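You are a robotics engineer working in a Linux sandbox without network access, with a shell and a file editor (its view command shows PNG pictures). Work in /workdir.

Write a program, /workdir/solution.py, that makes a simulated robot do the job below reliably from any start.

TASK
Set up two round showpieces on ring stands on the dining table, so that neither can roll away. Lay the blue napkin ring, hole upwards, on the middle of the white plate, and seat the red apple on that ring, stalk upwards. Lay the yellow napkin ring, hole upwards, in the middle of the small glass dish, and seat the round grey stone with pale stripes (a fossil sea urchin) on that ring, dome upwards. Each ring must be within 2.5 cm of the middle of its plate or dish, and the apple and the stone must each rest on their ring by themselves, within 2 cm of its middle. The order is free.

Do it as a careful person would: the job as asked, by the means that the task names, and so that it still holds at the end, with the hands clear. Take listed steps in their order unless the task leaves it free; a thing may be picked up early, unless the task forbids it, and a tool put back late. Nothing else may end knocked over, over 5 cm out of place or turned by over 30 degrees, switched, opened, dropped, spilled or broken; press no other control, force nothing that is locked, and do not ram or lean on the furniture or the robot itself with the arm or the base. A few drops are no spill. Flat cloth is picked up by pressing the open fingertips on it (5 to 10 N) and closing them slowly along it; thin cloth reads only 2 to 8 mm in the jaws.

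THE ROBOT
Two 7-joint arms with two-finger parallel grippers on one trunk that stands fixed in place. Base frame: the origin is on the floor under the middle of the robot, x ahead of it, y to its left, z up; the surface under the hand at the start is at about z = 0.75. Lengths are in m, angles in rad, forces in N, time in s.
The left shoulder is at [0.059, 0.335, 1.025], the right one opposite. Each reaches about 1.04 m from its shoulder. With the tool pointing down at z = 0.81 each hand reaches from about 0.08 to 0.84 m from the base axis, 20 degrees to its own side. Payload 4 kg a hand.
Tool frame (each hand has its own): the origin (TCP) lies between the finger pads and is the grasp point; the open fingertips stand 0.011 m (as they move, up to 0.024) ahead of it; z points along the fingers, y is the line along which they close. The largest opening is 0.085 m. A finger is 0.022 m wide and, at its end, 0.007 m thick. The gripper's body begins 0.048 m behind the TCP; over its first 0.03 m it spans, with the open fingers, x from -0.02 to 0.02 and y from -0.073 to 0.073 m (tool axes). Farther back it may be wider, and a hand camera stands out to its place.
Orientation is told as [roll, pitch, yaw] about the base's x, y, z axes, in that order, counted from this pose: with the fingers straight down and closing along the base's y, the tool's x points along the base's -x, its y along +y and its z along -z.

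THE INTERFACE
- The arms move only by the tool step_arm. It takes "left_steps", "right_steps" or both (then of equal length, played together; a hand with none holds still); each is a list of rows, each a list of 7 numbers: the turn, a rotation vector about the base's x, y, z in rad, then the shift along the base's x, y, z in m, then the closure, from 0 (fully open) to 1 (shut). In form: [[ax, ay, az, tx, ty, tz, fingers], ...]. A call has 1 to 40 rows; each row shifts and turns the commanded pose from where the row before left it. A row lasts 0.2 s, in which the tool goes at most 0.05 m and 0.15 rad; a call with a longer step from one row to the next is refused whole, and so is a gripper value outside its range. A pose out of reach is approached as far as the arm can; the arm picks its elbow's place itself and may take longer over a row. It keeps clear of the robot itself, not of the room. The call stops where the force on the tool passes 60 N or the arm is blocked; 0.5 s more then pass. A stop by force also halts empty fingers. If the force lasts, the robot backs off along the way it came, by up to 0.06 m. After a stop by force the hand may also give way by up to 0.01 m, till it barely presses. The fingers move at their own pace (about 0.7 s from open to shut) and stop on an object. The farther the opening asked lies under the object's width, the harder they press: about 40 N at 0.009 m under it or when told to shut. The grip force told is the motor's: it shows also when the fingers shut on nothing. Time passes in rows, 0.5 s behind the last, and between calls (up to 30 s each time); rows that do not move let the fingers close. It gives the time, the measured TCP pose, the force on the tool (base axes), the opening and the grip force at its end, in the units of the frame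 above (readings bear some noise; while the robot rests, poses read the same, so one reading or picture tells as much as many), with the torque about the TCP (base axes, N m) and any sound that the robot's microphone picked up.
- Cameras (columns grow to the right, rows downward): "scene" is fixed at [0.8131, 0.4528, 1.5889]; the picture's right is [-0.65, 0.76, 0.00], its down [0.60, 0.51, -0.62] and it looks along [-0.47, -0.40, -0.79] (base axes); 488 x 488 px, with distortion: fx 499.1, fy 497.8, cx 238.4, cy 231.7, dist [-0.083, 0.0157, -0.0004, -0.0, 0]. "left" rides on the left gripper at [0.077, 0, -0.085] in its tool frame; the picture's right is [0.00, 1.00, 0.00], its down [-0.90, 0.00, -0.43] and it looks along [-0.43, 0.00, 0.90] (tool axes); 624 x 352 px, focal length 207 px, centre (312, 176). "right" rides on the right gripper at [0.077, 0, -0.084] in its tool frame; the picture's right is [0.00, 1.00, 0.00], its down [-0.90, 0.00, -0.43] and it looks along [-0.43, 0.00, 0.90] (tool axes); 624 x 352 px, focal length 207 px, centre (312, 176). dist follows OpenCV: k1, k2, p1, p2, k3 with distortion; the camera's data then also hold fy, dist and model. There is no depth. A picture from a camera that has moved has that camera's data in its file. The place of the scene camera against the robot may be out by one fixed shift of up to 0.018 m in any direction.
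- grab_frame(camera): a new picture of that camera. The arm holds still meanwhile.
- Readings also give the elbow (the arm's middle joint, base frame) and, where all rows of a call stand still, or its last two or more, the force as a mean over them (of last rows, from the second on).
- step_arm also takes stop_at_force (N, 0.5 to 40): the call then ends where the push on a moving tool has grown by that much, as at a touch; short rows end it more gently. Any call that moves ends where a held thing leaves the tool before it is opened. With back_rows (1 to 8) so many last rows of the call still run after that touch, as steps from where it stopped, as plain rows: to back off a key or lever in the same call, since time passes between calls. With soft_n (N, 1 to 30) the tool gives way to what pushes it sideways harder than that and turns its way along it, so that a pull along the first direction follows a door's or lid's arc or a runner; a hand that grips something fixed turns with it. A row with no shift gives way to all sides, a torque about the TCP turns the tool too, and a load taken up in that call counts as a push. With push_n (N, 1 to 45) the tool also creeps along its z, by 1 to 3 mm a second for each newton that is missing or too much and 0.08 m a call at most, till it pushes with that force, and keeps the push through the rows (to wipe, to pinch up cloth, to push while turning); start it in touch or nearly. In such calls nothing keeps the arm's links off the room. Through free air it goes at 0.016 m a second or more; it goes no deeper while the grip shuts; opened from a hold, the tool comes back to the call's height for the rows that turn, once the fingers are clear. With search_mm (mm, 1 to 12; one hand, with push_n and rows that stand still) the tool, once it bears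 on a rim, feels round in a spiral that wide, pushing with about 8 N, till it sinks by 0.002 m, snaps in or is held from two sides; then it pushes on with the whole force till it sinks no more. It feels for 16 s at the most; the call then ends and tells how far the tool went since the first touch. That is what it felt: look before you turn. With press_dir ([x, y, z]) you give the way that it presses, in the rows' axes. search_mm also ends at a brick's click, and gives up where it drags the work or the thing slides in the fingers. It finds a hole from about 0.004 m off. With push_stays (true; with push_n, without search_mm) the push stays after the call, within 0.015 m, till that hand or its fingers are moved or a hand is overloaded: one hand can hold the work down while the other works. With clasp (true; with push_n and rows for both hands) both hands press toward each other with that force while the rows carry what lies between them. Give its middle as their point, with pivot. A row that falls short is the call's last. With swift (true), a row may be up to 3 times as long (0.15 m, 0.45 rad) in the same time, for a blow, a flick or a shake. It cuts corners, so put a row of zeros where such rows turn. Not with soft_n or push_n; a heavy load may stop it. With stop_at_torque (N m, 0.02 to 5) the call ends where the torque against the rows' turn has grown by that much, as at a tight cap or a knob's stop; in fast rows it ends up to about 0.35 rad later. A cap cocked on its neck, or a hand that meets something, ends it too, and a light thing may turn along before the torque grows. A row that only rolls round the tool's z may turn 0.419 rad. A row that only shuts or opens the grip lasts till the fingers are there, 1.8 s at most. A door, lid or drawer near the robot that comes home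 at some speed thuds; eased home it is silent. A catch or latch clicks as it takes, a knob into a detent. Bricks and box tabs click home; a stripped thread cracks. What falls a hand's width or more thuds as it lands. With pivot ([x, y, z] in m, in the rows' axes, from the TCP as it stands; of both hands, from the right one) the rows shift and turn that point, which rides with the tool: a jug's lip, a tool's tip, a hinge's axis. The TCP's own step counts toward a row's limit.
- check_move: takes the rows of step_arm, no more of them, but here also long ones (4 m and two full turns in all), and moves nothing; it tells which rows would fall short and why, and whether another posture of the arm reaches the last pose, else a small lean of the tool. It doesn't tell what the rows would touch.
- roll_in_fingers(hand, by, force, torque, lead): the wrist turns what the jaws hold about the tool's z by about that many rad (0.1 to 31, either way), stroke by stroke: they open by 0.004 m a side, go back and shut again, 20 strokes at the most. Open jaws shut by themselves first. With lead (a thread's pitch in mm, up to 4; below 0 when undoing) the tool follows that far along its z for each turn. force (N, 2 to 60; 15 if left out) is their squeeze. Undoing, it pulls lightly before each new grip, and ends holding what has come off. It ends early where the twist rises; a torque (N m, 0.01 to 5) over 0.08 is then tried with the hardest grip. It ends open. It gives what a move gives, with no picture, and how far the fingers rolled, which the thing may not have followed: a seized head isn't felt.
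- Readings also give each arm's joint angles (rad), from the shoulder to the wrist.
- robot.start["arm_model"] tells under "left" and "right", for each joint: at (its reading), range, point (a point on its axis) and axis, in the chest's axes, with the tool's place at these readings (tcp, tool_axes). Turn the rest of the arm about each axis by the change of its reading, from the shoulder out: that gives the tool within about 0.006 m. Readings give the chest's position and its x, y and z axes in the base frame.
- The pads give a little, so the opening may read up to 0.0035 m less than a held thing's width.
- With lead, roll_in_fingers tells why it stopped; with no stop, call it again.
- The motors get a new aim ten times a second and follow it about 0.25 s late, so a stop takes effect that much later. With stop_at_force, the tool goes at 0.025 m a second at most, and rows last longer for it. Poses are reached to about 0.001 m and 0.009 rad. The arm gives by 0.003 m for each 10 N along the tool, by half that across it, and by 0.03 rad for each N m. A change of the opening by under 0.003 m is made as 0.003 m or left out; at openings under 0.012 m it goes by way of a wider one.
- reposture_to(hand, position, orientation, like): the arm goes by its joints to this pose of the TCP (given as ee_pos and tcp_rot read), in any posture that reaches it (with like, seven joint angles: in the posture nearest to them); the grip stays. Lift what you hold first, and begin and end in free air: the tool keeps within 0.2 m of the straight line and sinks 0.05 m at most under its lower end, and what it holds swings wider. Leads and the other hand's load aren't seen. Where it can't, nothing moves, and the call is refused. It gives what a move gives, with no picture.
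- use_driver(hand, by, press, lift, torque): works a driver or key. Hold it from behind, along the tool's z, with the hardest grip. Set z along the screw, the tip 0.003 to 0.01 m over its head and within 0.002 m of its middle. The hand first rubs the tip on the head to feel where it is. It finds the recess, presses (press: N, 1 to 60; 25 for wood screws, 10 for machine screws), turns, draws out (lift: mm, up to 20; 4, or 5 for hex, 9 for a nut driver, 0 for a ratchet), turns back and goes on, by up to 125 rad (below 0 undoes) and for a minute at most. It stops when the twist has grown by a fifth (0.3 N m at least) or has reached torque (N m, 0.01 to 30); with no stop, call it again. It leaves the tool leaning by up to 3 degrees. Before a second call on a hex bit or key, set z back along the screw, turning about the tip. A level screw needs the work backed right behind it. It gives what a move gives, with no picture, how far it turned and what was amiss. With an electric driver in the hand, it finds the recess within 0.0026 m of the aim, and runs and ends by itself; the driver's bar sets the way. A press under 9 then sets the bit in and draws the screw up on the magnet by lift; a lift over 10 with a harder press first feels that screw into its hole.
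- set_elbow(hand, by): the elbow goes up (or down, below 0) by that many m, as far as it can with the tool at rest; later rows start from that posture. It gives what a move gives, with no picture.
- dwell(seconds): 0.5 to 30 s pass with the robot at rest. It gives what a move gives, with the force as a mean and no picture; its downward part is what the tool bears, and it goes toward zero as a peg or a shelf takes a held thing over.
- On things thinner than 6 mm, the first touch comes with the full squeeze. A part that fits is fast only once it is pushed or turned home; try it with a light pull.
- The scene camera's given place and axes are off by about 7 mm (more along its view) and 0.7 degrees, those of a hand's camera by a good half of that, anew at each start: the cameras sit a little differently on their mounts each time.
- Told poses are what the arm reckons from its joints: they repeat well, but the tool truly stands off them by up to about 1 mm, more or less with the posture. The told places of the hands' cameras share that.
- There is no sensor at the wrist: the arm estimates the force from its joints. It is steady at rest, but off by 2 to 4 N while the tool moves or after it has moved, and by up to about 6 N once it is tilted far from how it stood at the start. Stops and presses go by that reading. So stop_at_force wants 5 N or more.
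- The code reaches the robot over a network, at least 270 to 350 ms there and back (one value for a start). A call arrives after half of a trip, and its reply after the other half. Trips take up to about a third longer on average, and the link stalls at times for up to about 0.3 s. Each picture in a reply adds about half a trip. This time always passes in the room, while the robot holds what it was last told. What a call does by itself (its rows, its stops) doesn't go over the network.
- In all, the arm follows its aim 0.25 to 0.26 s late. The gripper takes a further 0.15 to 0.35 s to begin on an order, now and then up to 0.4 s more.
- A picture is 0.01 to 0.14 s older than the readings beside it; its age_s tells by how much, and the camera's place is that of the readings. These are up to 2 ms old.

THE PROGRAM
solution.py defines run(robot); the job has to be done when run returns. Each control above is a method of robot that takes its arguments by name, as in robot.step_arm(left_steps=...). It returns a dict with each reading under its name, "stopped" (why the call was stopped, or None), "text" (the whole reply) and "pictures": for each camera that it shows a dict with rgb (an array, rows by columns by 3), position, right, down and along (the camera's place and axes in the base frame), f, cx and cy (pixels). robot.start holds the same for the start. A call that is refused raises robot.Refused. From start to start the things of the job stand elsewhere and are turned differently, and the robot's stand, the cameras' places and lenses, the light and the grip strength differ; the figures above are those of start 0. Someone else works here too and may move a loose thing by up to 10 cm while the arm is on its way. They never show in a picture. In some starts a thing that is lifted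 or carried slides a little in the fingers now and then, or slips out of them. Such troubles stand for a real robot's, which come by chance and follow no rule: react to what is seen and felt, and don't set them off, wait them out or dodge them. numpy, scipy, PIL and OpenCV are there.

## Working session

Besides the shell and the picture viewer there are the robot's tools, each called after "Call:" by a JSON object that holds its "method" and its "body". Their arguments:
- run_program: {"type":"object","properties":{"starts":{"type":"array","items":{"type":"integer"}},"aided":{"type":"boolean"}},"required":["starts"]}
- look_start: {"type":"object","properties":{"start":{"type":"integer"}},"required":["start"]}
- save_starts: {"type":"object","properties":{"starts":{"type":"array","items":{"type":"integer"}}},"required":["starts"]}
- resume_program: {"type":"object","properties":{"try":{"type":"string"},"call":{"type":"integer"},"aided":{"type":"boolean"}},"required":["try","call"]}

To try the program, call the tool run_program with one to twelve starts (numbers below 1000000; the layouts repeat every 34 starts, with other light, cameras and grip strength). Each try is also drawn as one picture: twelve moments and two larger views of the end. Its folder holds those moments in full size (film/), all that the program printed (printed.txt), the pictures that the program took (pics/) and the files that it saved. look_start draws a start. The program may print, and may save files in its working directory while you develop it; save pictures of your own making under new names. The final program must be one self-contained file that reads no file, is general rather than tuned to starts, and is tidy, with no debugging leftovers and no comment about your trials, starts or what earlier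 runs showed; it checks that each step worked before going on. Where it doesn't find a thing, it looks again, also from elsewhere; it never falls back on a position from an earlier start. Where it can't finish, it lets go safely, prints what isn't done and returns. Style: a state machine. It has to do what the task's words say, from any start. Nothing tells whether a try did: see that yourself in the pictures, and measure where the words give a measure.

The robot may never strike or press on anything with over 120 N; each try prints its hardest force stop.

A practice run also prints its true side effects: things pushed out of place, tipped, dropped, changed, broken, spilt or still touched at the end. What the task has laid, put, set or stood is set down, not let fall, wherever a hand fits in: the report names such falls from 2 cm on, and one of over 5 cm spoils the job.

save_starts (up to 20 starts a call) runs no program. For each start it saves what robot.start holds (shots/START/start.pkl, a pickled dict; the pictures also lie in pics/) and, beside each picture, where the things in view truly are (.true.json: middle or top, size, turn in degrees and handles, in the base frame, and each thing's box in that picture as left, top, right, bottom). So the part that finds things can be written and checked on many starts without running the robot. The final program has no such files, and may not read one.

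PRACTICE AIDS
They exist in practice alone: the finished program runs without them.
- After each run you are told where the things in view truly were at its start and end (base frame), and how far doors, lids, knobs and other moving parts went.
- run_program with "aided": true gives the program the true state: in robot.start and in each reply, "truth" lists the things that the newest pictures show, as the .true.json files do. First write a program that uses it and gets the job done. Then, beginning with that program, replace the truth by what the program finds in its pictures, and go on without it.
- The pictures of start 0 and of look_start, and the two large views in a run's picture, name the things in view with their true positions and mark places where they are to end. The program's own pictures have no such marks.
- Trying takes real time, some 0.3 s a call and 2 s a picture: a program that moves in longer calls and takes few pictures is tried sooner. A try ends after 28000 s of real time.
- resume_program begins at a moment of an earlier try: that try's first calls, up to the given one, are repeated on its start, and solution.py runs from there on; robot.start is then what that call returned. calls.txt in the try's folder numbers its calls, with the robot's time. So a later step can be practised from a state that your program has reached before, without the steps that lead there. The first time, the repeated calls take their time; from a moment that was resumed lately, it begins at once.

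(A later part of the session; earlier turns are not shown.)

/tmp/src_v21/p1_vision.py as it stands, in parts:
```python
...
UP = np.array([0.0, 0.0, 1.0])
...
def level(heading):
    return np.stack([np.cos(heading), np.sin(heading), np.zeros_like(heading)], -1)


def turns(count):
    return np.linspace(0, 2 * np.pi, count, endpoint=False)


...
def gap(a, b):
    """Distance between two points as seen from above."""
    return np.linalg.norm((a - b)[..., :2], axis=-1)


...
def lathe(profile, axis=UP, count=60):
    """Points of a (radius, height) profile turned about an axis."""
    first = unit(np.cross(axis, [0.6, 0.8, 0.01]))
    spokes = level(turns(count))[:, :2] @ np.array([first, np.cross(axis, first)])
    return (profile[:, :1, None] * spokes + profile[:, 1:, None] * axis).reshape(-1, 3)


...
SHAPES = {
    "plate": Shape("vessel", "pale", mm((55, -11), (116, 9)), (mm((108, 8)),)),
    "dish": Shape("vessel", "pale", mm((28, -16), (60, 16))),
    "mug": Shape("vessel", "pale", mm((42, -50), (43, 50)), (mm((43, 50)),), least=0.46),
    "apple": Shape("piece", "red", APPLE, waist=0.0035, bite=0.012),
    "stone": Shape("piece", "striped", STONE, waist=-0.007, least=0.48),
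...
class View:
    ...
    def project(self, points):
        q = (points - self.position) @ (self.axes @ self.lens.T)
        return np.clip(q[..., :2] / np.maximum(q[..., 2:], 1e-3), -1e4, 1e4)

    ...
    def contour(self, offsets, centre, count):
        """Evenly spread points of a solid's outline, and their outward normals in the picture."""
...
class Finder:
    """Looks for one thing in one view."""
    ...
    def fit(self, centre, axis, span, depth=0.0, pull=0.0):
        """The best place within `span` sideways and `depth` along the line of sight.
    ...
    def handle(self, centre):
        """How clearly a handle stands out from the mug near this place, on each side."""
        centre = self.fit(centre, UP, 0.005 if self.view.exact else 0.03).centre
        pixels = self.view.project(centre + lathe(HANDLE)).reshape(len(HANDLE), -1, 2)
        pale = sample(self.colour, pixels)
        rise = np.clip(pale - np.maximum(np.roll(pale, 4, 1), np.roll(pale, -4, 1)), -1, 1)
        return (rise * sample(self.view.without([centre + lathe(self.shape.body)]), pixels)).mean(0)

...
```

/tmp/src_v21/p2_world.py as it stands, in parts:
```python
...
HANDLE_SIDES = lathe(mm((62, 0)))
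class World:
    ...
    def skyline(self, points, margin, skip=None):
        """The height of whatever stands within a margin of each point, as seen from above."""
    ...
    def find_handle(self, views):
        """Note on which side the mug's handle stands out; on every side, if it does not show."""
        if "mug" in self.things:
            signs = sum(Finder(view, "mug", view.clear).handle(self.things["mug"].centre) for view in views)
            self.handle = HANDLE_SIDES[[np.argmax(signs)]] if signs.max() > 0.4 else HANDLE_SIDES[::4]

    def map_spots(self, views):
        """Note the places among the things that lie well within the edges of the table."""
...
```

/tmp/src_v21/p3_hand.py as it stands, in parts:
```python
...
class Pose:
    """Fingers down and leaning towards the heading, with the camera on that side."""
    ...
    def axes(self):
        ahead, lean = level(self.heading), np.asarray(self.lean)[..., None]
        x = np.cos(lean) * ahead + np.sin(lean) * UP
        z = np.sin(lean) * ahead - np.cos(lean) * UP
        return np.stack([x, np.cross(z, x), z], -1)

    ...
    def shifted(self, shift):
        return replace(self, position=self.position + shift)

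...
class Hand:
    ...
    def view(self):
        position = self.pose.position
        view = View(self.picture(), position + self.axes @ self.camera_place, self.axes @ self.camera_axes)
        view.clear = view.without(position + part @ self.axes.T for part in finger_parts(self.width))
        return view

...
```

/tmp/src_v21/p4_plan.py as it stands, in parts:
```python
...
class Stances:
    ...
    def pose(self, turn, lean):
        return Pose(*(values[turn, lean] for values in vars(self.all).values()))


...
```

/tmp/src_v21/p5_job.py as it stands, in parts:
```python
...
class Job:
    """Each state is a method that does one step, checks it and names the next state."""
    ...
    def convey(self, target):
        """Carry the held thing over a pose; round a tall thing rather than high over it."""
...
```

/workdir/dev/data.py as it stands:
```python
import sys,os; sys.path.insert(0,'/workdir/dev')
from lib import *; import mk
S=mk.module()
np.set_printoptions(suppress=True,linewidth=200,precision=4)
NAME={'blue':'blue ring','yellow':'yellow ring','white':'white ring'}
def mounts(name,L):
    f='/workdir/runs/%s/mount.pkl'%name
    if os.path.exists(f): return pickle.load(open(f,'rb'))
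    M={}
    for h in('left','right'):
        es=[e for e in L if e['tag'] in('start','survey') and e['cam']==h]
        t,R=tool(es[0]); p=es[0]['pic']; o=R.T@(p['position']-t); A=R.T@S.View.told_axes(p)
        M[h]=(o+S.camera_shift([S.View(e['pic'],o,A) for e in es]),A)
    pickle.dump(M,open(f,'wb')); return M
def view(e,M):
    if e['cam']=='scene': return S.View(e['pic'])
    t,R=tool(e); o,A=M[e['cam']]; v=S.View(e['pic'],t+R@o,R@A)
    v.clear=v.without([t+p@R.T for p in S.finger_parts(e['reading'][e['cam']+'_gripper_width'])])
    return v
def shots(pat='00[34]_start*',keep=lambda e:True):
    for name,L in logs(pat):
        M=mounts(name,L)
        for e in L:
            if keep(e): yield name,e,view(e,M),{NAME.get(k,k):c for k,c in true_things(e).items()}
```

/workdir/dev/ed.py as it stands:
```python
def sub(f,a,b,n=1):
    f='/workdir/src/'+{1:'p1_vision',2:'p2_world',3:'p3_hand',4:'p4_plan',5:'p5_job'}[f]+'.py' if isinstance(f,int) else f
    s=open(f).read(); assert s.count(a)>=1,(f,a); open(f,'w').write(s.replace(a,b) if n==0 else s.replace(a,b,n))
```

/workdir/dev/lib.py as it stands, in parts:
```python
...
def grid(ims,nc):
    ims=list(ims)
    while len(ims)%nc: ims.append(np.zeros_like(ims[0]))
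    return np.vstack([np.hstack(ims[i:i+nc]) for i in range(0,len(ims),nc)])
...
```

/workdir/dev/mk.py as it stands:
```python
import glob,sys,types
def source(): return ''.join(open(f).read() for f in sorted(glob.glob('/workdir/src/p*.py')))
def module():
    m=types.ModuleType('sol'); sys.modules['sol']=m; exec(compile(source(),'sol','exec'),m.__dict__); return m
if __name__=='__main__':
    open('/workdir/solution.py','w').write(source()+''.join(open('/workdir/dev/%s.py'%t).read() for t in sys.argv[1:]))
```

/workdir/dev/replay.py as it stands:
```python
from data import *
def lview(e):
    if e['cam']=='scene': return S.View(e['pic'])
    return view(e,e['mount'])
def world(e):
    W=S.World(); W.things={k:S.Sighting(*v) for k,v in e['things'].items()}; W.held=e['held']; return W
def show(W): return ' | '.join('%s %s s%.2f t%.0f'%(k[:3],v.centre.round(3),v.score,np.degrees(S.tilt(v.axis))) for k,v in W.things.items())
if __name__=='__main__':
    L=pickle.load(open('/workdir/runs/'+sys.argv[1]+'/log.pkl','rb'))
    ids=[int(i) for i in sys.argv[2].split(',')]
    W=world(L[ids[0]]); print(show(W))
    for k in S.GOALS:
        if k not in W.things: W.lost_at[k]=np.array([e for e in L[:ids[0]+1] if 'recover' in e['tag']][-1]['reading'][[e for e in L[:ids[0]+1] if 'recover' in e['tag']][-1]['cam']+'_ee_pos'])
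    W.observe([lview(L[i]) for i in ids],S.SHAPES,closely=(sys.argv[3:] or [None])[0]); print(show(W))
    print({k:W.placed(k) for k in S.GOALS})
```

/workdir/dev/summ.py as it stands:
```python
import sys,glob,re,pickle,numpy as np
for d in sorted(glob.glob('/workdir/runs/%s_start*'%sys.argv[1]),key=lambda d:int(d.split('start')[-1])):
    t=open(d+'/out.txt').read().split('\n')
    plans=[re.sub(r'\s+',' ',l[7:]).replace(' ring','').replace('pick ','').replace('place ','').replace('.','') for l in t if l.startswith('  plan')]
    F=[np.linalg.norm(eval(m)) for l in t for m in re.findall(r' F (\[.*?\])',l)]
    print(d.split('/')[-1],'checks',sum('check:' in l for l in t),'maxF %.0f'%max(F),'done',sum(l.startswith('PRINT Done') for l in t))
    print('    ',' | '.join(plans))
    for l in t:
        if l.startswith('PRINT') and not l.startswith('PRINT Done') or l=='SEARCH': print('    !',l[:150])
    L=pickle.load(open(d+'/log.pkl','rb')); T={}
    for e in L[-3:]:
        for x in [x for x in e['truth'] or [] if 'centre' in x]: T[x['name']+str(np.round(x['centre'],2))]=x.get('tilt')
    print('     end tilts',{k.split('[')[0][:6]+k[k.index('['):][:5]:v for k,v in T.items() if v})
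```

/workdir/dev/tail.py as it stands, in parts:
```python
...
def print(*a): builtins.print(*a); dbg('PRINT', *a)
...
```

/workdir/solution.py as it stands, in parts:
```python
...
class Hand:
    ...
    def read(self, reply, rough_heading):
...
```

```bash
cd /workdir/dev; python3 - <<'E'
from replay import *
import glob
O=pickle.load(open('/tmp/handle.pkl','rb'))
ang=np.degrees(np.arctan2(S.HANDLE_SIDES[:,1],S.HANDLE_SIDES[:,0])); off=np.abs((ang+70+180)%360-180)
ims=[]
for k,s in sorted(O,key=lambda o:o[1].sum(0)[off<20].max())[:4]:
    print(k,[(round(float(x.max()),2),int(ang[x.argmax()]),round(float(x[off<10].max()),2)) for x in s])
    d=sorted(glob.glob('/workdir/runs/0[12]*_start%d'%k)); d=[x for x in d if os.path.exists(x+'/log.pkl') and '021_' not in x][-1]
    L=pickle.load(open(d+'/log.pkl','rb')); W=world(L[8]); 
    for i in (6,7):
        v=lview(L[i]); c=S.Finder(v,'mug',v.clear).fit(W.things['mug'].centre,S.UP,0.005 if v.exact else 0.03).centre
        u=v.project(c); half=0.13*v.lens[0,0]/((c-v.position)@v.axes[:,2]); q=150/half
        M=np.array([[q,0,150-q*u[0]],[0,q,150-q*u[1]]]); im=cv2.warpAffine(v.smooth[...,::-1].astype(np.uint8),M,(300,300),flags=cv2.INTER_CUBIC)
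        p,_=v.contour(S.lathe(S.SHAPES['mug'].body),c,40)
        for z in v.project(c+p): cv2.circle(im,tuple(int(a) for a in M@[*z,1]),1,(0,255,0),-1)
        for z in v.project(c+S.lathe(S.HANDLE).reshape(len(S.HANDLE),-1,3)[:,off.argmin()]): cv2.circle(im,tuple(int(a) for a in M@[*z,1]),1,(255,0,0),-1)
        ims.append(im)
    print(W.things['mug'].centre,[t['centre'] for t in L[7]['truth'] if 'mug' in t['name']])
cv2.imwrite('m1.png',grid(ims,4))
E
```

```text
1 [(0.22, 113, 0.0), (0.83, -42, -0.24), (0.21, -72, 0.21)]
[ 0.5292 -0.1646  0.8   ] [[0.556, -0.177, 0.8]]
52 [(0.0, -132, 0.0), (0.78, -72, 0.78), (0.06, -144, -0.51)]
[ 0.5525 -0.1598  0.8   ] [[0.556, -0.177, 0.8]]
29 [(0.01, -162, 0.0), (0.43, -72, 0.43), (0.0, -144, -0.1)]
[ 0.5507 -0.117   0.8   ] [[0.556, -0.127, 0.8]]
34 [(0.02, -6, 0.0), (0.67, -72, 0.67), (0.16, 77, -0.05)]
[ 0.5513 -0.1034  0.8   ] [[0.556, -0.127, 0.8]]
```

View /workdir/dev/m1.png

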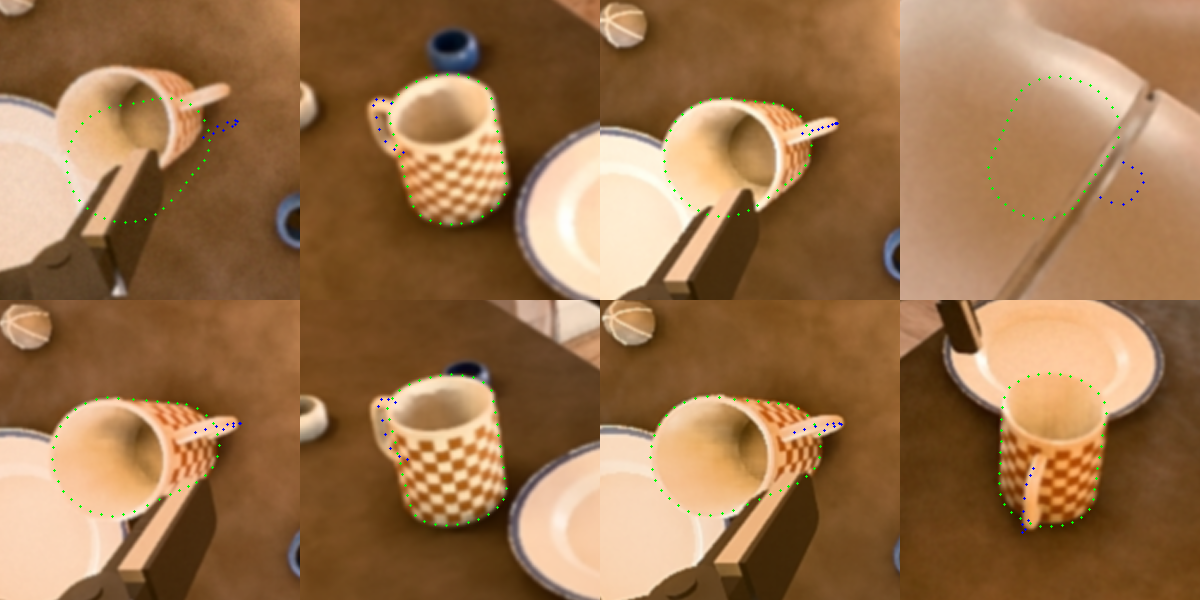

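```bash
cd /workdir/dev; python3 - <<'E'
from ed import sub
sub(2,'''            signs = sum(Finder(view, "mug", view.clear).handle(self.things["mug"].centre) for view in views)
            self.handle = HANDLE_SIDES[[np.argmax(signs)]] if signs.max() > 0.4 else HANDLE_SIDES[::4]''','''            centre = self.things["mug"].centre
            signs = np.max([Finder(view, "mug", view.clear).handle(centre) for view in views if view.exact], 0)
            self.handle = HANDLE_SIDES[[np.argmax(signs)]] if signs.max() > 0.3 else HANDLE_SIDES[::4]''')
sub(1,'''        centre = self.fit(centre, UP, 0.005 if self.view.exact else 0.03).centre''','''        centre = self.fit(centre, UP, 0.005).centre''')
E
cat > t_route2.py <<'E'
from replay import *
import time,types,glob
seen=set(); rng=np.random.default_rng(0); tot=hi=0
for d in sorted(glob.glob('/workdir/runs/02[02347]_*'))[::-1]:
    k=int(d.split('start')[1])
    if k in seen: continue
    seen.add(k); L=pickle.load(open(d+'/log.pkl','rb'))
    W=world(L[8]); V=[lview(L[i]) for i in (5,6,7)]; W.map_spots(V); W.find_handle(V)
    J=S.Job.__new__(S.Job); J.world=W; W.held='blue ring'; P=W.things['plate'].centre; B=W.things['blue ring'].centre; hs=[]
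    for sh in [np.zeros(3),*(0.08*S.level(S.turns(6)))]:
        b=B+sh; moves=[]
        if W.skyline(b[None],0.03,'blue ring')[0]>S.TABLE: continue
        hand=types.SimpleNamespace(pose=S.Pose(np.array([b[0],b[1],0.779]),0.2,0.17),width=0.045,can_pass=lambda *p:True,move=lambda p,s:moves.append(p.position.round(3)))
        J.errand=types.SimpleNamespace(hand=hand,name='blue ring',offset=np.array([0,0,0.0157]),axis=S.UP@hand.pose.axes)
        J.convey(S.Pose(np.array([P[0],P[1],0.784]),0.68,0.17)); hs.append('%d%s'%(1000*moves[0][2],'d'*(len(moves)-2))); tot+=1; hi+=moves[0][2]>0.85
    if len(W.handle)>1 or any(int(h[:3])>850 for h in hs) or len(seen)<4: print(k,len(W.handle),hs)
print(len(seen),tot,hi)
E
python3 t_route2.py
```

```text
91 1 ['824', '824d', '824d', '824', '824', '824', '824d']
84 1 ['824', '824d', '824d', '824', '824', '824', '829']
57 1 ['824', '824d', '824d', '824', '824', '824', '824d']
36 252 0
```

```bash
cd /workdir; cp -r src /tmp/src_v22; cat > dev/hookdetour.py <<'E'

def setup(j):
    route = j.route
    def fake(*stops):
        r = route(*stops)
        far = gap(r[0].position, r[-1].position) > 0.1
        return [p.shifted(0.08 * UP) for p in r] if len(stops) == 1 and far else r
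    j.route = fake
E
python3 dev/mk.py tail hookdetour
```

```text
(no output)
```

Call:
{"method": "run_program", "body": {"starts": [29,80], "aided": true}}

```text
start 29: the program ran to its end; ended at 197 s after 116 calls; force stops 0; side effects: none; picture: runs/028_start29/film.png
truly, at the start (base frame, m): napkin ring middle [0.45, -0.25, 0.763], turned 90.0 degrees; table plate top [0.455, 0.04, 0.755], turned 90.0 degrees; apple middle [0.64, 0.18, 0.787], turned 90.0 degrees; napkin ring middle [0.471, 0.333, 0.763], turned -150.0 degrees; table dish top [0.64, 0.18, 0.754], turned 90.0 degrees; fossil sea urchin middle [0.67, 0.03, 0.763], turned 90.0 degrees; chequered mug middle [0.556, -0.127, 0.8], turned -70.0 degrees; napkin ring middle [0.6, -0.3, 0.763], turned 90.0 degrees; dinner plate middle [0.455, 0.04, 0.761], turned 90.0 degrees; glass dish middle [0.64, 0.18, 0.766], turned 90.0 degrees
truly, at the end (base frame, m): napkin ring middle [0.455, 0.038, 0.768], turned 120.0 degrees; table plate top [0.455, 0.04, 0.755], turned 90.0 degrees; apple middle [0.455, 0.04, 0.814], turned 93.0 degrees; napkin ring middle [0.642, 0.179, 0.767], turned -173.0 degrees; table dish top [0.64, 0.18, 0.754], turned 90.0 degrees; fossil sea urchin middle [0.643, 0.18, 0.793], turned 102.0 degrees; dinner plate middle [0.455, 0.04, 0.761], turned 90.0 degrees; chequered mug middle [0.556, -0.127, 0.8], turned -70.0 degrees; napkin ring middle [0.6, -0.3, 0.763], turned 90.0 degrees; dining chair middle [0.442, -0.03, 0.404], turned 92.0 degrees; glass dish middle [0.64, 0.18, 0.766], turned 90.0 degrees
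Done: the blue ring stands on the plate.
Done: the apple stands on the blue ring.
Done: the yellow ring stands on the dish.
Done: the stone stands on the yellow ring.

start 80: the program ran to its end; ended at 192 s after 110 calls; force stops 0; side effects: none; picture: runs/028_start80/film.png
truly, at the start (base frame, m): napkin ring middle [0.6, -0.35, 0.763], turned 90.0 degrees; table plate top [0.605, -0.06, 0.755], turned 90.0 degrees; apple middle [0.79, 0.08, 0.787], turned 90.0 degrees; napkin ring middle [0.613, 0.306, 0.763], turned 83.0 degrees; table dish top [0.79, 0.08, 0.754], turned 90.0 degrees; fossil sea urchin middle [0.82, -0.07, 0.763], turned 90.0 degrees; chequered mug middle [0.706, -0.227, 0.8], turned -70.0 degrees; dinner plate middle [0.605, -0.06, 0.761], turned 90.0 degrees; napkin ring middle [0.75, -0.4, 0.763], turned 90.0 degrees
truly, at the end (base frame, m): napkin ring middle [0.603, -0.063, 0.768], turned 94.0 degrees; table plate top [0.605, -0.06, 0.755], turned 90.0 degrees; apple middle [0.602, -0.063, 0.814], turned 73.0 degrees; napkin ring middle [0.792, 0.08, 0.767], turned 66.0 degrees; table dish top [0.79, 0.08, 0.754], turned 90.0 degrees; fossil sea urchin middle [0.793, 0.081, 0.793], turned 99.0 degrees; chequered mug middle [0.706, -0.227, 0.8], turned -70.0 degrees; dinner plate middle [0.605, -0.06, 0.761], turned 90.0 degrees; napkin ring middle [0.75, -0.4, 0.763], turned 90.0 degrees; glass dish middle [0.79, 0.08, 0.766], turned 90.0 degrees
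Done: the blue ring stands on the plate.
Done: the apple stands on the blue ring.
Done: the yellow ring stands on the dish.
Done: the stone stands on the yellow ring.
```

```bash
cd /workdir; python3 dev/summ.py 028 | cut -c1-240; for k in 29 80; do grep -A3 "^CARRY" runs/028_start$k/out.txt | grep " n[0-9]" | cut -c1-48 | tr '\n' ';' | sed -E 's/ +/ /g'; echo; done; grep -B8 -A3 -E "^INSPECT" runs/028_*/out.txt | cut -c1-250
```

```text
028_start29 checks 0 maxF 3 done 4
     blue -> plate right [13 10] [43 10] | apple -> blue left [-39 5] [-37 5] | yellow -> dish left [-1 0] [-15 0] | stone -> yellow left [-27 15] [-15 15]
    ! PRINT reposture left [-0.798, 0.658, -1.477, 1.855, 1.07, 1.03, -1.031] [0.271, 0.213, 0.168, 1.874, 0.021, 0.627, -0.134] None
    ! PRINT  #43 inspected n5 0.2s apple:[0.455 0.04  0.814] s0.77 t0 e[0 0 0]/0 [0. 0. 1.]
     end tilts {}
028_start80 checks 0 maxF 4 done 4
     blue -> plate right [-2 10] [26 10] | blue -> plate right [ 4 10] [26 10] | apple -> blue left [-19 20] [-36 20] | yellow -> dish left [-3 15] [-19 15] | stone -> yellow left [-28 35] [-19 35]
    ! SEARCH
     end tilts {}
 35.4 r n3 [ 0.4472 -0.2505 0.824 ] err [-0.; 36.9 r n3 [ 0.4604 -0.2191 0.8243] err [0.4; 40.4 r n13 [0.454 0.0358 0.8244] err [-0.4 ; 74.0 l n3 [0.6398 0.1796 0.8465] err [-0.3 ; 76.1 l n5 [0.6603 0.1005 0.8466] err [ 0.3 ; 79.1 l n11 [0.4547 0.0395 0.849 ] err [-0.2 ; 107.5 l n3 [0.4705 0.3326 0.8341] err [-0.3 -; 108.9 l n3 [0.5 0.2996 0.834 ] err [-0. -; 111.9 l n10 [0.6413 0.1794 0.8337] err [-0. ; 139.1 l n3 [0.6657 0.0316 0.8303] err [-0.6 ; 140.4 l n2 [0.6605 0.0594 0.8327] err [ 0.5 -; 142.7 l n7 [0.6384 0.1793 0.8309] err [-0.2 -;
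 55.0 r n3 [ 0.5384 -0.2964 0.823 ] err [0.4; 56.5 r n3 [ 0.5801 -0.2595 0.8228] err [0.1; 59.4 r n10 [ 0.6021 -0.0646 0.8227] err [-0; 96.7 l n3 [0.7905 0.08 0.8455] err [ 0.4 -; 98.8 l n3 [0.7403 0.1011 0.8452] err [ 0.3 ; 102.6 l n11 [ 0.6 -0.0643 0.8466] err [-0; 132.8 l n3 [0.6092 0.3067 0.8339] err [ 0. -; 136.0 l n8 [0.7004 0.1813 0.8353] err [0.4 1.; 138.4 l n7 [0.7875 0.0814 0.8338] err [-0.2 -; 167.1 l n3 [ 0.8166 -0.0666 0.8329] err [-0.; 169.9 l n10 [0.7395 0.1003 0.8338] err [-0.5 ; 171.3 l n3 [0.7898 0.0814 0.8332] err [ 0.9 -;
runs/028_start29/out.txt-   153.2 l n4 [0.6389 0.1803 0.8949] err [-0.7 -0.2 -0.1] F [-1.0, -0.1, -0.1] w 0.0585 0.0 
runs/028_start29/out.txt-  #35 obs 2.1s stone:[0.641 0.178 0.794] s0.67 t0 e[-2 -2  0]/0
runs/028_start29/out.txt-CHOOSE
runs/028_start29/out.txt-REVIEW
runs/028_start29/out.txt-   157.9 l n6 [0.5497 0.2802 0.9998] err [-0.3  0.2 -0.2] F [-0.8, -0.4, 0.1] w 0.0851 0.0 
runs/028_start29/out.txt-   160.6 r n9 [ 0.5501 -0.2797  1.0004] err [0.1 0.3 0.4] F [0.1, -0.2, -1.0] w 0.0851 0.0 
runs/028_start29/out.txt-  #38 obs 0.9s mug:[ 0.55  -0.118  0.8  ] s0.70 t0 | apple:[0.455 0.036 0.814] s0.81 t0 e[ 0 -4  0]/0 | white:[ 0.601 -0.298  0.763] s0.88 t0 e[1 2 0]/0
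runs/028_start29/out.txt-CHOOSE
runs/028_start29/out.txt:INSPECT
runs/028_start29/out.txt-   166.1 r n9 [ 0.4491 -0.5008  1.0503] err [-0.9 -0.8  0.3] F [-0.4, 0.1, -1.1] w 0.0851 0.1 
runs/028_start29/out.txt-   169.3 l n10 [0.4311 0.0536 0.8954] err [ 0.1 -1.   0.4] F [-0.3, 0.1, -0.7] w 0.0851 0.1 
runs/028_start29/out.txt-   172.1 l n5 [ 0.5344 -0.0228  0.8941] err [-0.2  1.1 -0.9] F [-1.3, 0.4, -0.7] w 0.0851 0.0 
```

```bash
cd /workdir; sed -n 4,34p runs/028_start80/out.txt | cut -c1-330
```

```text
  #7 obs 3.3s plate:[ 0.605 -0.061  0.761] s0.86 t0 e[ 0 -1  0]/0 | dish:[0.794 0.082 0.766] s0.69 t0 e[4 2 0]/0 | mug:[ 0.701 -0.209  0.8  ] s0.80 t0 | apple:[0.796 0.081 0.786] s0.85 t0 e[ 6  1 -1]/0 | stone:[ 0.819 -0.072  0.764] s0.81 t0 e[-1 -2  0]/0 | blue:[ 0.598 -0.349  0.763] s0.87 t0 e[-2  1  0]/0 | yellow:[0.615 0.308
CHOOSE
    22.1 l n9 [0.4496 0.5001 1.0498] err [-0.4  0.1 -0.2] F [-1.6, -0.2, -0.2] w 0.0852 0.1 
  plan blue ring -> plate right pick [-2. 10.] place [26. 10.]
APPROACH
    24.3 r n5 [ 0.5957 -0.3493  0.8947] err [ 0.4 -0.4 -0.3] F [1.2, -1.3, 0.7] w 0.0631 0.1 
  #8 obs 0.8s blue:[ 0.6   -0.35   0.763] s0.87 t0 e[0 0 0]/0
    27.3 r n5 [ 0.5966 -0.35    0.8107] err [-0.6  0.1 -0.2] F [1.0, -1.0, 2.0] w 0.0631 0.0 
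  #9 obs 1.8s blue ring:GONE
CHOOSE
SEARCH
    31.4 r n5 [ 0.5968 -0.3506  0.896 ] err [ 0.2 -0.6  1. ] F [-0.5, -1.0, -1.5] w 0.0631 0.1 
    33.2 r n5 [ 0.5494 -0.2799  1.    ] err [-0.6  0.1  0. ] F [-0.2, -2.0, -0.6] w 0.0852 0.1 
    36.6 l n9 [0.5502 0.2801 1.0009] err [0.2 0.1 0.9] F [0.0, 0.5, -1.0] w 0.0852 0.1 
  #12 obs 0.7s plate:[ 0.605 -0.062  0.761] s0.87 t0 e[ 0 -2  0]/0 | mug:[ 0.703 -0.209  0.8  ] s0.80 t0 | stone:[ 0.821 -0.072  0.764] s0.76 t0 e[ 1 -2  0]/0 | blue:[ 0.54  -0.297  0.763] s0.86 t0 e[-1 -1  0]/0 | yellow:[0.616 0.308 0.763] s0.62 t0 e[3 2 0]/0 | white:[ 0.751 -0.402  0.763] s0.88 t0 e[ 1 -2  0]/0
CHOOSE
    42.5 l n9 [0.4517 0.499  1.0501] err [ 1.7 -1.   0.1] F [-0.8, -0.6, -0.7] w 0.0852 0.1 
  plan blue ring -> plate right pick [ 4. 10.] place [26. 10.]
APPROACH
    44.4 r n4 [ 0.5375 -0.297   0.8945] err [-0.1  0.5 -0.5] F [-0.7, -1.3, 0.9] w 0.0631 0.0 
  #13 obs 1.0s blue:[ 0.541 -0.296  0.763] s0.87 t0 e[0 0 0]/0
    47.7 r n5 [ 0.5385 -0.2974  0.8113] err [ 0.7 -0.9  0.4] F [-1.2, -1.9, -0.8] w 0.0631 0.1 
  #14 obs 0.0s blue:[ 0.541 -0.296  0.763] s0.87 t0 e[0 0 0]/0
    50.4 r n7 [ 0.5381 -0.2961  0.7784] err [-0.6  0.6  0.2] F [0.4, -0.7, -0.7] w 0.0631 0.1 
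  #15 obs 0.0s blue:[ 0.542 -0.296  0.763] s0.86 t0 e[1 0 0]/0
GRASP
    52.5 r n1 [ 0.538  -0.2964  0.7779] err [-0.1 -0.3 -0.5] F [-0.4, -1.0, 0.7] w 0.0428 21.2 
  #16 in hand [ 0.7  0.1 13.9] blue:[ 0.541 -0.296  0.764] s0.82 t0 e[1 0 1]/0
CARRY
    55.0 r n3 [ 0.5384 -0.2964  0.823 ] err [0.4 0.  0.3] F [0.6, -1.9, -2.3] w 0.0428 21.3 
    56.5 r n3 [ 0.5801 -0.2595  0.8228] err [0.1 0.5 0.1] F [0.6, -1.8, -0.4] w 0.0428 21.4 
```

```bash
cd /workdir; python3 dev/mk.py tail hookdrop
```

```text
(no output)
```

Call:
{"method": "run_program", "body": {"starts": [54,55,56,58,59,60], "aided": true}}

```text
start 54: the program ran to its end; ended at 544 s after 336 calls; force stops 0; side effects: none; picture: runs/029_start54/film.png
truly, at the start (base frame, m): napkin ring middle [0.45, -0.3, 0.763], turned 90.0 degrees; table plate top [0.455, -0.01, 0.755], turned 90.0 degrees; apple middle [0.64, 0.13, 0.787], turned 90.0 degrees; napkin ring middle [0.443, 0.248, 0.763], turned 100.0 degrees; table dish top [0.64, 0.13, 0.754], turned 90.0 degrees; fossil sea urchin middle [0.67, -0.02, 0.763], turned 90.0 degrees; chequered mug middle [0.556, -0.177, 0.8], turned -70.0 degrees; dinner plate middle [0.455, -0.01, 0.761], turned 90.0 degrees; napkin ring middle [0.6, -0.35, 0.763], turned 90.0 degrees; glass dish middle [0.64, 0.13, 0.766], turned 90.0 degrees
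truly, at the end (base frame, m): napkin ring middle [0.457, -0.011, 0.768], turned -119.0 degrees; table plate top [0.455, -0.01, 0.755], turned 90.0 degrees; apple middle [0.455, -0.01, 0.814], turned 155.0 degrees; napkin ring middle [0.639, 0.131, 0.767], turned 48.0 degrees; table dish top [0.641, 0.13, 0.754], turned 90.0 degrees; fossil sea urchin middle [0.638, 0.134, 0.793], turned -126.0 degrees; chequered mug middle [0.556, -0.177, 0.8], turned -70.0 degrees; napkin ring middle [0.6, -0.35, 0.763], turned 90.0 degrees; glass dish middle [0.641, 0.13, 0.766], turned 90.0 degrees; dinner plate middle [0.455, -0.01, 0.761], turned 90.0 degrees
CARRY: nothing is left between the fingers
CARRY: nothing is left between the fingers
CARRY: nothing is left between the fingers
CARRY: nothing is left between the fingers
CARRY: nothing is left between the fingers
CARRY: nothing is left between the fingers
Done: the blue ring stands on the plate.
Done: the apple stands on the blue ring.
Done: the yellow ring stands on the dish.
Done: the stone stands on the yellow ring.

start 55: the program ran to its end; ended at 367 s after 238 calls; force stops 0; side effects: none; picture: runs/029_start55/film.png
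truly, at the start (base frame, m): napkin ring middle [0.45, -0.25, 0.763], turned 90.0 degrees; table plate top [0.455, 0.04, 0.755], turned 90.0 degrees; apple middle [0.64, 0.18, 0.787], turned 90.0 degrees; napkin ring middle [0.504, 0.369, 0.763], turned 20.0 degrees; table dish top [0.64, 0.18, 0.754], turned 90.0 degrees; fossil sea urchin middle [0.67, 0.03, 0.763], turned 90.0 degrees; chequered mug middle [0.556, -0.127, 0.8], turned -70.0 degrees; dinner plate middle [0.455, 0.04, 0.761], turned 90.0 degrees; glass dish middle [0.64, 0.18, 0.766], turned 90.0 degrees; napkin ring middle [0.6, -0.3, 0.763], turned 90.0 degrees
truly, at the end (base frame, m): napkin ring middle [0.456, 0.042, 0.768], turned 111.0 degrees; table plate top [0.455, 0.04, 0.755], turned 90.0 degrees; apple middle [0.456, 0.043, 0.814], turned -77.0 degrees; napkin ring middle [0.641, 0.18, 0.767], turned 43.0 degrees; table dish top [0.64, 0.18, 0.754], turned 90.0 degrees; fossil sea urchin middle [0.642, 0.183, 0.793], turned 172.0 degrees; napkin ring middle [0.6, -0.3, 0.763], turned 90.0 degrees; chequered mug middle [0.556, -0.127, 0.8], turned -70.0 degrees; glass dish middle [0.64, 0.18, 0.766], turned 90.0 degrees; dinner plate middle [0.455, 0.04, 0.761], turned 90.0 degrees
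CARRY: nothing is left between the fingers
CARRY: nothing is left between the fingers
CARRY: nothing is left between the fingers
CARRY: nothing is left between the fingers
Done: the blue ring stands on the plate.
Done: the apple stands on the blue ring.
Done: the yellow ring stands on the dish.
Done: the stone stands on the yellow ring.

start 56: the program ran to its end; ended at 411 s after 265 calls; force stops 0; side effects: none; picture: runs/029_start56/film.png
truly, at the start (base frame, m): napkin ring middle [0.5, -0.35, 0.763], turned 90.0 degrees; table plate top [0.505, -0.06, 0.755], turned 90.0 degrees; apple middle [0.69, 0.08, 0.787], turned 90.0 degrees; napkin ring middle [0.477, 0.241, 0.763], turned -105.0 degrees; table dish top [0.69, 0.08, 0.754], turned 90.0 degrees; fossil sea urchin middle [0.72, -0.07, 0.763], turned 90.0 degrees; chequered mug middle [0.606, -0.227, 0.8], turned -70.0 degrees; napkin ring middle [0.65, -0.4, 0.763], turned 90.0 degrees; dinner plate middle [0.505, -0.06, 0.761], turned 90.0 degrees; glass dish middle [0.69, 0.08, 0.766], turned 90.0 degrees
truly, at the end (base frame, m): napkin ring middle [0.501, -0.061, 0.768], turned 57.0 degrees; table plate top [0.505, -0.059, 0.755], turned 90.0 degrees; apple middle [0.503, -0.062, 0.814], turned 31.0 degrees; napkin ring middle [0.696, 0.084, 0.767], turned -127.0 degrees; table dish top [0.696, 0.085, 0.754], turned 89.0 degrees; fossil sea urchin middle [0.695, 0.085, 0.793], turned 130.0 degrees; chequered mug middle [0.606, -0.227, 0.8], turned -70.0 degrees; napkin ring middle [0.65, -0.4, 0.763], turned 90.0 degrees; dinner plate middle [0.505, -0.059, 0.761], turned 90.0 degrees; glass dish middle [0.696, 0.085, 0.766], turned 89.0 degrees
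CARRY: nothing is left between the fingers
CARRY: nothing is left between the fingers
CARRY: nothing is left between the fingers
CARRY: nothing is left between the fingers
CARRY: nothing is left between the fingers
CARRY: nothing is left between the fingers
CARRY: nothing is left between the fingers
Done: the blue ring stands on the plate.
Done: the apple stands on the blue ring.
Done: the yellow ring stands on the dish.
Done: the stone stands on the yellow ring.

start 58: the program ran to its end; ended at 735 s after 414 calls; force stops 0; side effects: none; picture: runs/029_start58/film.png
truly, at the start (base frame, m): napkin ring middle [0.45, -0.3, 0.763], turned 90.0 degrees; table plate top [0.455, -0.01, 0.755], turned 90.0 degrees; apple middle [0.64, 0.13, 0.787], turned 90.0 degrees; napkin ring middle [0.608, 0.252, 0.763], turned 131.0 degrees; table dish top [0.64, 0.13, 0.754], turned 90.0 degrees; fossil sea urchin middle [0.67, -0.02, 0.763], turned 90.0 degrees; chequered mug middle [0.556, -0.177, 0.8], turned -70.0 degrees; napkin ring middle [0.6, -0.35, 0.763], turned 90.0 degrees; glass dish middle [0.64, 0.13, 0.766], turned 90.0 degrees; dinner plate middle [0.455, -0.01, 0.761], turned 90.0 degrees
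truly, at the end (base frame, m): napkin ring middle [0.455, -0.012, 0.768], turned 51.0 degrees; table plate top [0.455, -0.01, 0.755], turned 90.0 degrees; apple middle [0.454, -0.011, 0.814], turned -7.0 degrees; napkin ring middle [0.631, 0.139, 0.767], turned -142.0 degrees; table dish top [0.63, 0.14, 0.754], turned 95.0 degrees; fossil sea urchin middle [0.632, 0.14, 0.793], turned -30.0 degrees; chequered mug middle [0.556, -0.177, 0.8], turned -70.0 degrees; napkin ring middle [0.6, -0.35, 0.763], turned 90.0 degrees; glass dish middle [0.63, 0.14, 0.766], turned 95.0 degrees; dinner plate middle [0.455, -0.01, 0.761], turned 90.0 degrees
CARRY: nothing is left between the fingers
CARRY: nothing is left between the fingers
CARRY: nothing is left between the fingers
CARRY: nothing is left between the fingers
CARRY: nothing is left between the fingers
CARRY: nothing is left between the fingers
CARRY: nothing is left between the fingers
Done: the blue ring stands on the plate.
Done: the apple stands on the blue ring.
Done: the yellow ring stands on the dish.
Done: the stone stands on the yellow ring.

start 59: the program ran to its end; ended at 537 s after 340 calls; force stops 0; side effects: none; picture: runs/029_start59/film.png
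truly, at the start (base frame, m): napkin ring middle [0.5, -0.3, 0.763], turned 90.0 degrees; table plate top [0.505, -0.01, 0.755], turned 90.0 degrees; apple middle [0.69, 0.13, 0.787], turned 90.0 degrees; napkin ring middle [0.538, 0.227, 0.763], turned -25.0 degrees; table dish top [0.69, 0.13, 0.754], turned 90.0 degrees; fossil sea urchin middle [0.72, -0.02, 0.763], turned 90.0 degrees; glass dish middle [0.69, 0.13, 0.766], turned 90.0 degrees; dinner plate middle [0.505, -0.01, 0.761], turned 90.0 degrees; chequered mug middle [0.606, -0.177, 0.8], turned -70.0 degrees; napkin ring middle [0.65, -0.35, 0.763], turned 90.0 degrees
truly, at the end (base frame, m): napkin ring middle [0.507, -0.01, 0.768], turned 10.0 degrees; table plate top [0.505, -0.01, 0.755], turned 90.0 degrees; apple middle [0.509, -0.011, 0.814], turned 81.0 degrees; napkin ring middle [0.692, 0.131, 0.767], turned -40.0 degrees; table dish top [0.69, 0.13, 0.754], turned 90.0 degrees; fossil sea urchin middle [0.693, 0.131, 0.793], turned 100.0 degrees; chequered mug middle [0.606, -0.177, 0.8], turned -70.0 degrees; napkin ring middle [0.65, -0.35, 0.763], turned 90.0 degrees; glass dish middle [0.69, 0.13, 0.766], turned 90.0 degrees; dinner plate middle [0.505, -0.01, 0.761], turned 90.0 degrees
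CARRY: nothing is left between the fingers
CARRY: nothing is left between the fingers
CARRY: nothing is left between the fingers
Done: the blue ring stands on the plate.
Done: the apple stands on the blue ring.
Done: the yellow ring stands on the dish.
Done: the stone stands on the yellow ring.

start 60: the program ran to its end; ended at 573 s after 335 calls; force stops 0; side effects: none; picture: runs/029_start60/film.png
truly, at the start (base frame, m): napkin ring middle [0.5, -0.25, 0.763], turned 90.0 degrees; table plate top [0.505, 0.04, 0.755], turned 90.0 degrees; apple middle [0.69, 0.18, 0.787], turned 90.0 degrees; napkin ring middle [0.57, 0.265, 0.763], turned 42.0 degrees; table dish top [0.69, 0.18, 0.754], turned 90.0 degrees; fossil sea urchin middle [0.72, 0.03, 0.763], turned 90.0 degrees; chequered mug middle [0.606, -0.127, 0.8], turned -70.0 degrees; napkin ring middle [0.65, -0.3, 0.763], turned 90.0 degrees; dinner plate middle [0.505, 0.04, 0.761], turned 90.0 degrees; glass dish middle [0.69, 0.18, 0.766], turned 90.0 degrees
truly, at the end (base frame, m): napkin ring middle [0.506, 0.04, 0.768], turned 115.0 degrees; table plate top [0.505, 0.04, 0.755], turned 90.0 degrees; apple middle [0.506, 0.041, 0.814], turned 72.0 degrees; napkin ring middle [0.689, 0.182, 0.767], turned -3.0 degrees; table dish top [0.69, 0.181, 0.754], turned 90.0 degrees; fossil sea urchin middle [0.688, 0.183, 0.793], turned -93.0 degrees; napkin ring middle [0.65, -0.3, 0.763], turned 90.0 degrees; chequered mug middle [0.606, -0.127, 0.8], turned -70.0 degrees; glass dish middle [0.69, 0.181, 0.766], turned 90.0 degrees; dinner plate middle [0.505, 0.04, 0.761], turned 90.0 degrees
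CARRY: nothing is left between the fingers
CARRY: nothing is left between the fingers
CARRY: nothing is left between the fingers
CARRY: nothing is left between the fingers
CARRY: nothing is left between the fingers
CARRY: nothing is left between the fingers
Done: the blue ring stands on the plate.
Done: the apple stands on the blue ring.
Done: the yellow ring stands on the dish.
Done: the stone stands on the yellow ring.
```

```bash
cd /workdir; python3 dev/summ.py 029 | grep -v "nothing is left" | cut -c1-150 | grep -E "start|end tilts|SEARCH"; for k in 54 55 56 58 59 60; do grep -E "^  plan" runs/029_start$k/out.txt | awk '{printf "%s%s ", substr($2,1,2), ($0 ~ /-> \[/ ? "*" : "")}'; echo; done
```

```text
029_start54 checks 3 maxF 6 done 4
     end tilts {'napkin[ 0.4': 180, 'napkin[0.64': 180}
029_start55 checks 1 maxF 6 done 4
     end tilts {}
029_start56 checks 2 maxF 4 done 4
     end tilts {'napkin[0.7 ': 180}
029_start58 checks 1 maxF 5 done 4
    ! SEARCH
     end tilts {'napkin[0.63': 180}
029_start59 checks 1 maxF 4 done 4
     end tilts {}
029_start60 checks 1 maxF 7 done 4
     end tilts {}
bl bl ap ap ap* bl ap ap ap* ap ye ye st st* st* st st 
bl bl* bl ap ap* ap* bl ap ye ye st st 
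bl bl bl ap ap ap* ap ap ye ye st st st st 
bl bl ap ap* bl* ap* bl ap ap ye st ye* st* ye ye* ye st st st* st 
bl bl bl* bl ap ap* bl ap* ap* ap ap* bl ap ye ye st 
bl bl ap ap* bl ap ye ye st st* ye st ye st ye st ye* st* ye st 
```

```bash
cd /workdir; python3 dev/mk.py; wc -l solution.py; awk 'length>120' solution.py; grep -nE "truth|open\(|pickle|dbg|trial|debug|sleep" solution.py; python3 - <<'E'
import ast,re,collections
s=open('/workdir/solution.py').read(); t=ast.parse(s)
names=[n.name for n in ast.walk(t) if isinstance(n,(ast.FunctionDef,ast.ClassDef))]+[x.id for n in t.body if isinstance(n,ast.Assign) for x in n.targets]
print('unused:',[n for n in set(names) if len(re.findall(r'\b%s\b'%n,s))<2])
E
md5sum solution.py; cp solution.py /tmp/final_v22.py; ls runs | sed 's/.*start//' | sort -nu | tr '\n' ' '
```

```text
1349 solution.py
unused: []
19f7c7dd386564a09bbd96fe39559ece  solution.py
0 1 2 3 4 5 6 7 8 9 10 11 12 13 14 15 16 17 18 19 20 21 22 23 24 25 26 27 28 29 34 35 36 37 38 39 40 41 42 43 44 45 46 47 48 49 50 51 52 53 54 55 56 57 58 59 60 68 69 70 71 72 73 74 75 76 77 78 79 80 81 82 83 84 85 86 91 102 103 104 105 106 107 108 110 111 113 114 115 118 119 120 121 125 
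```

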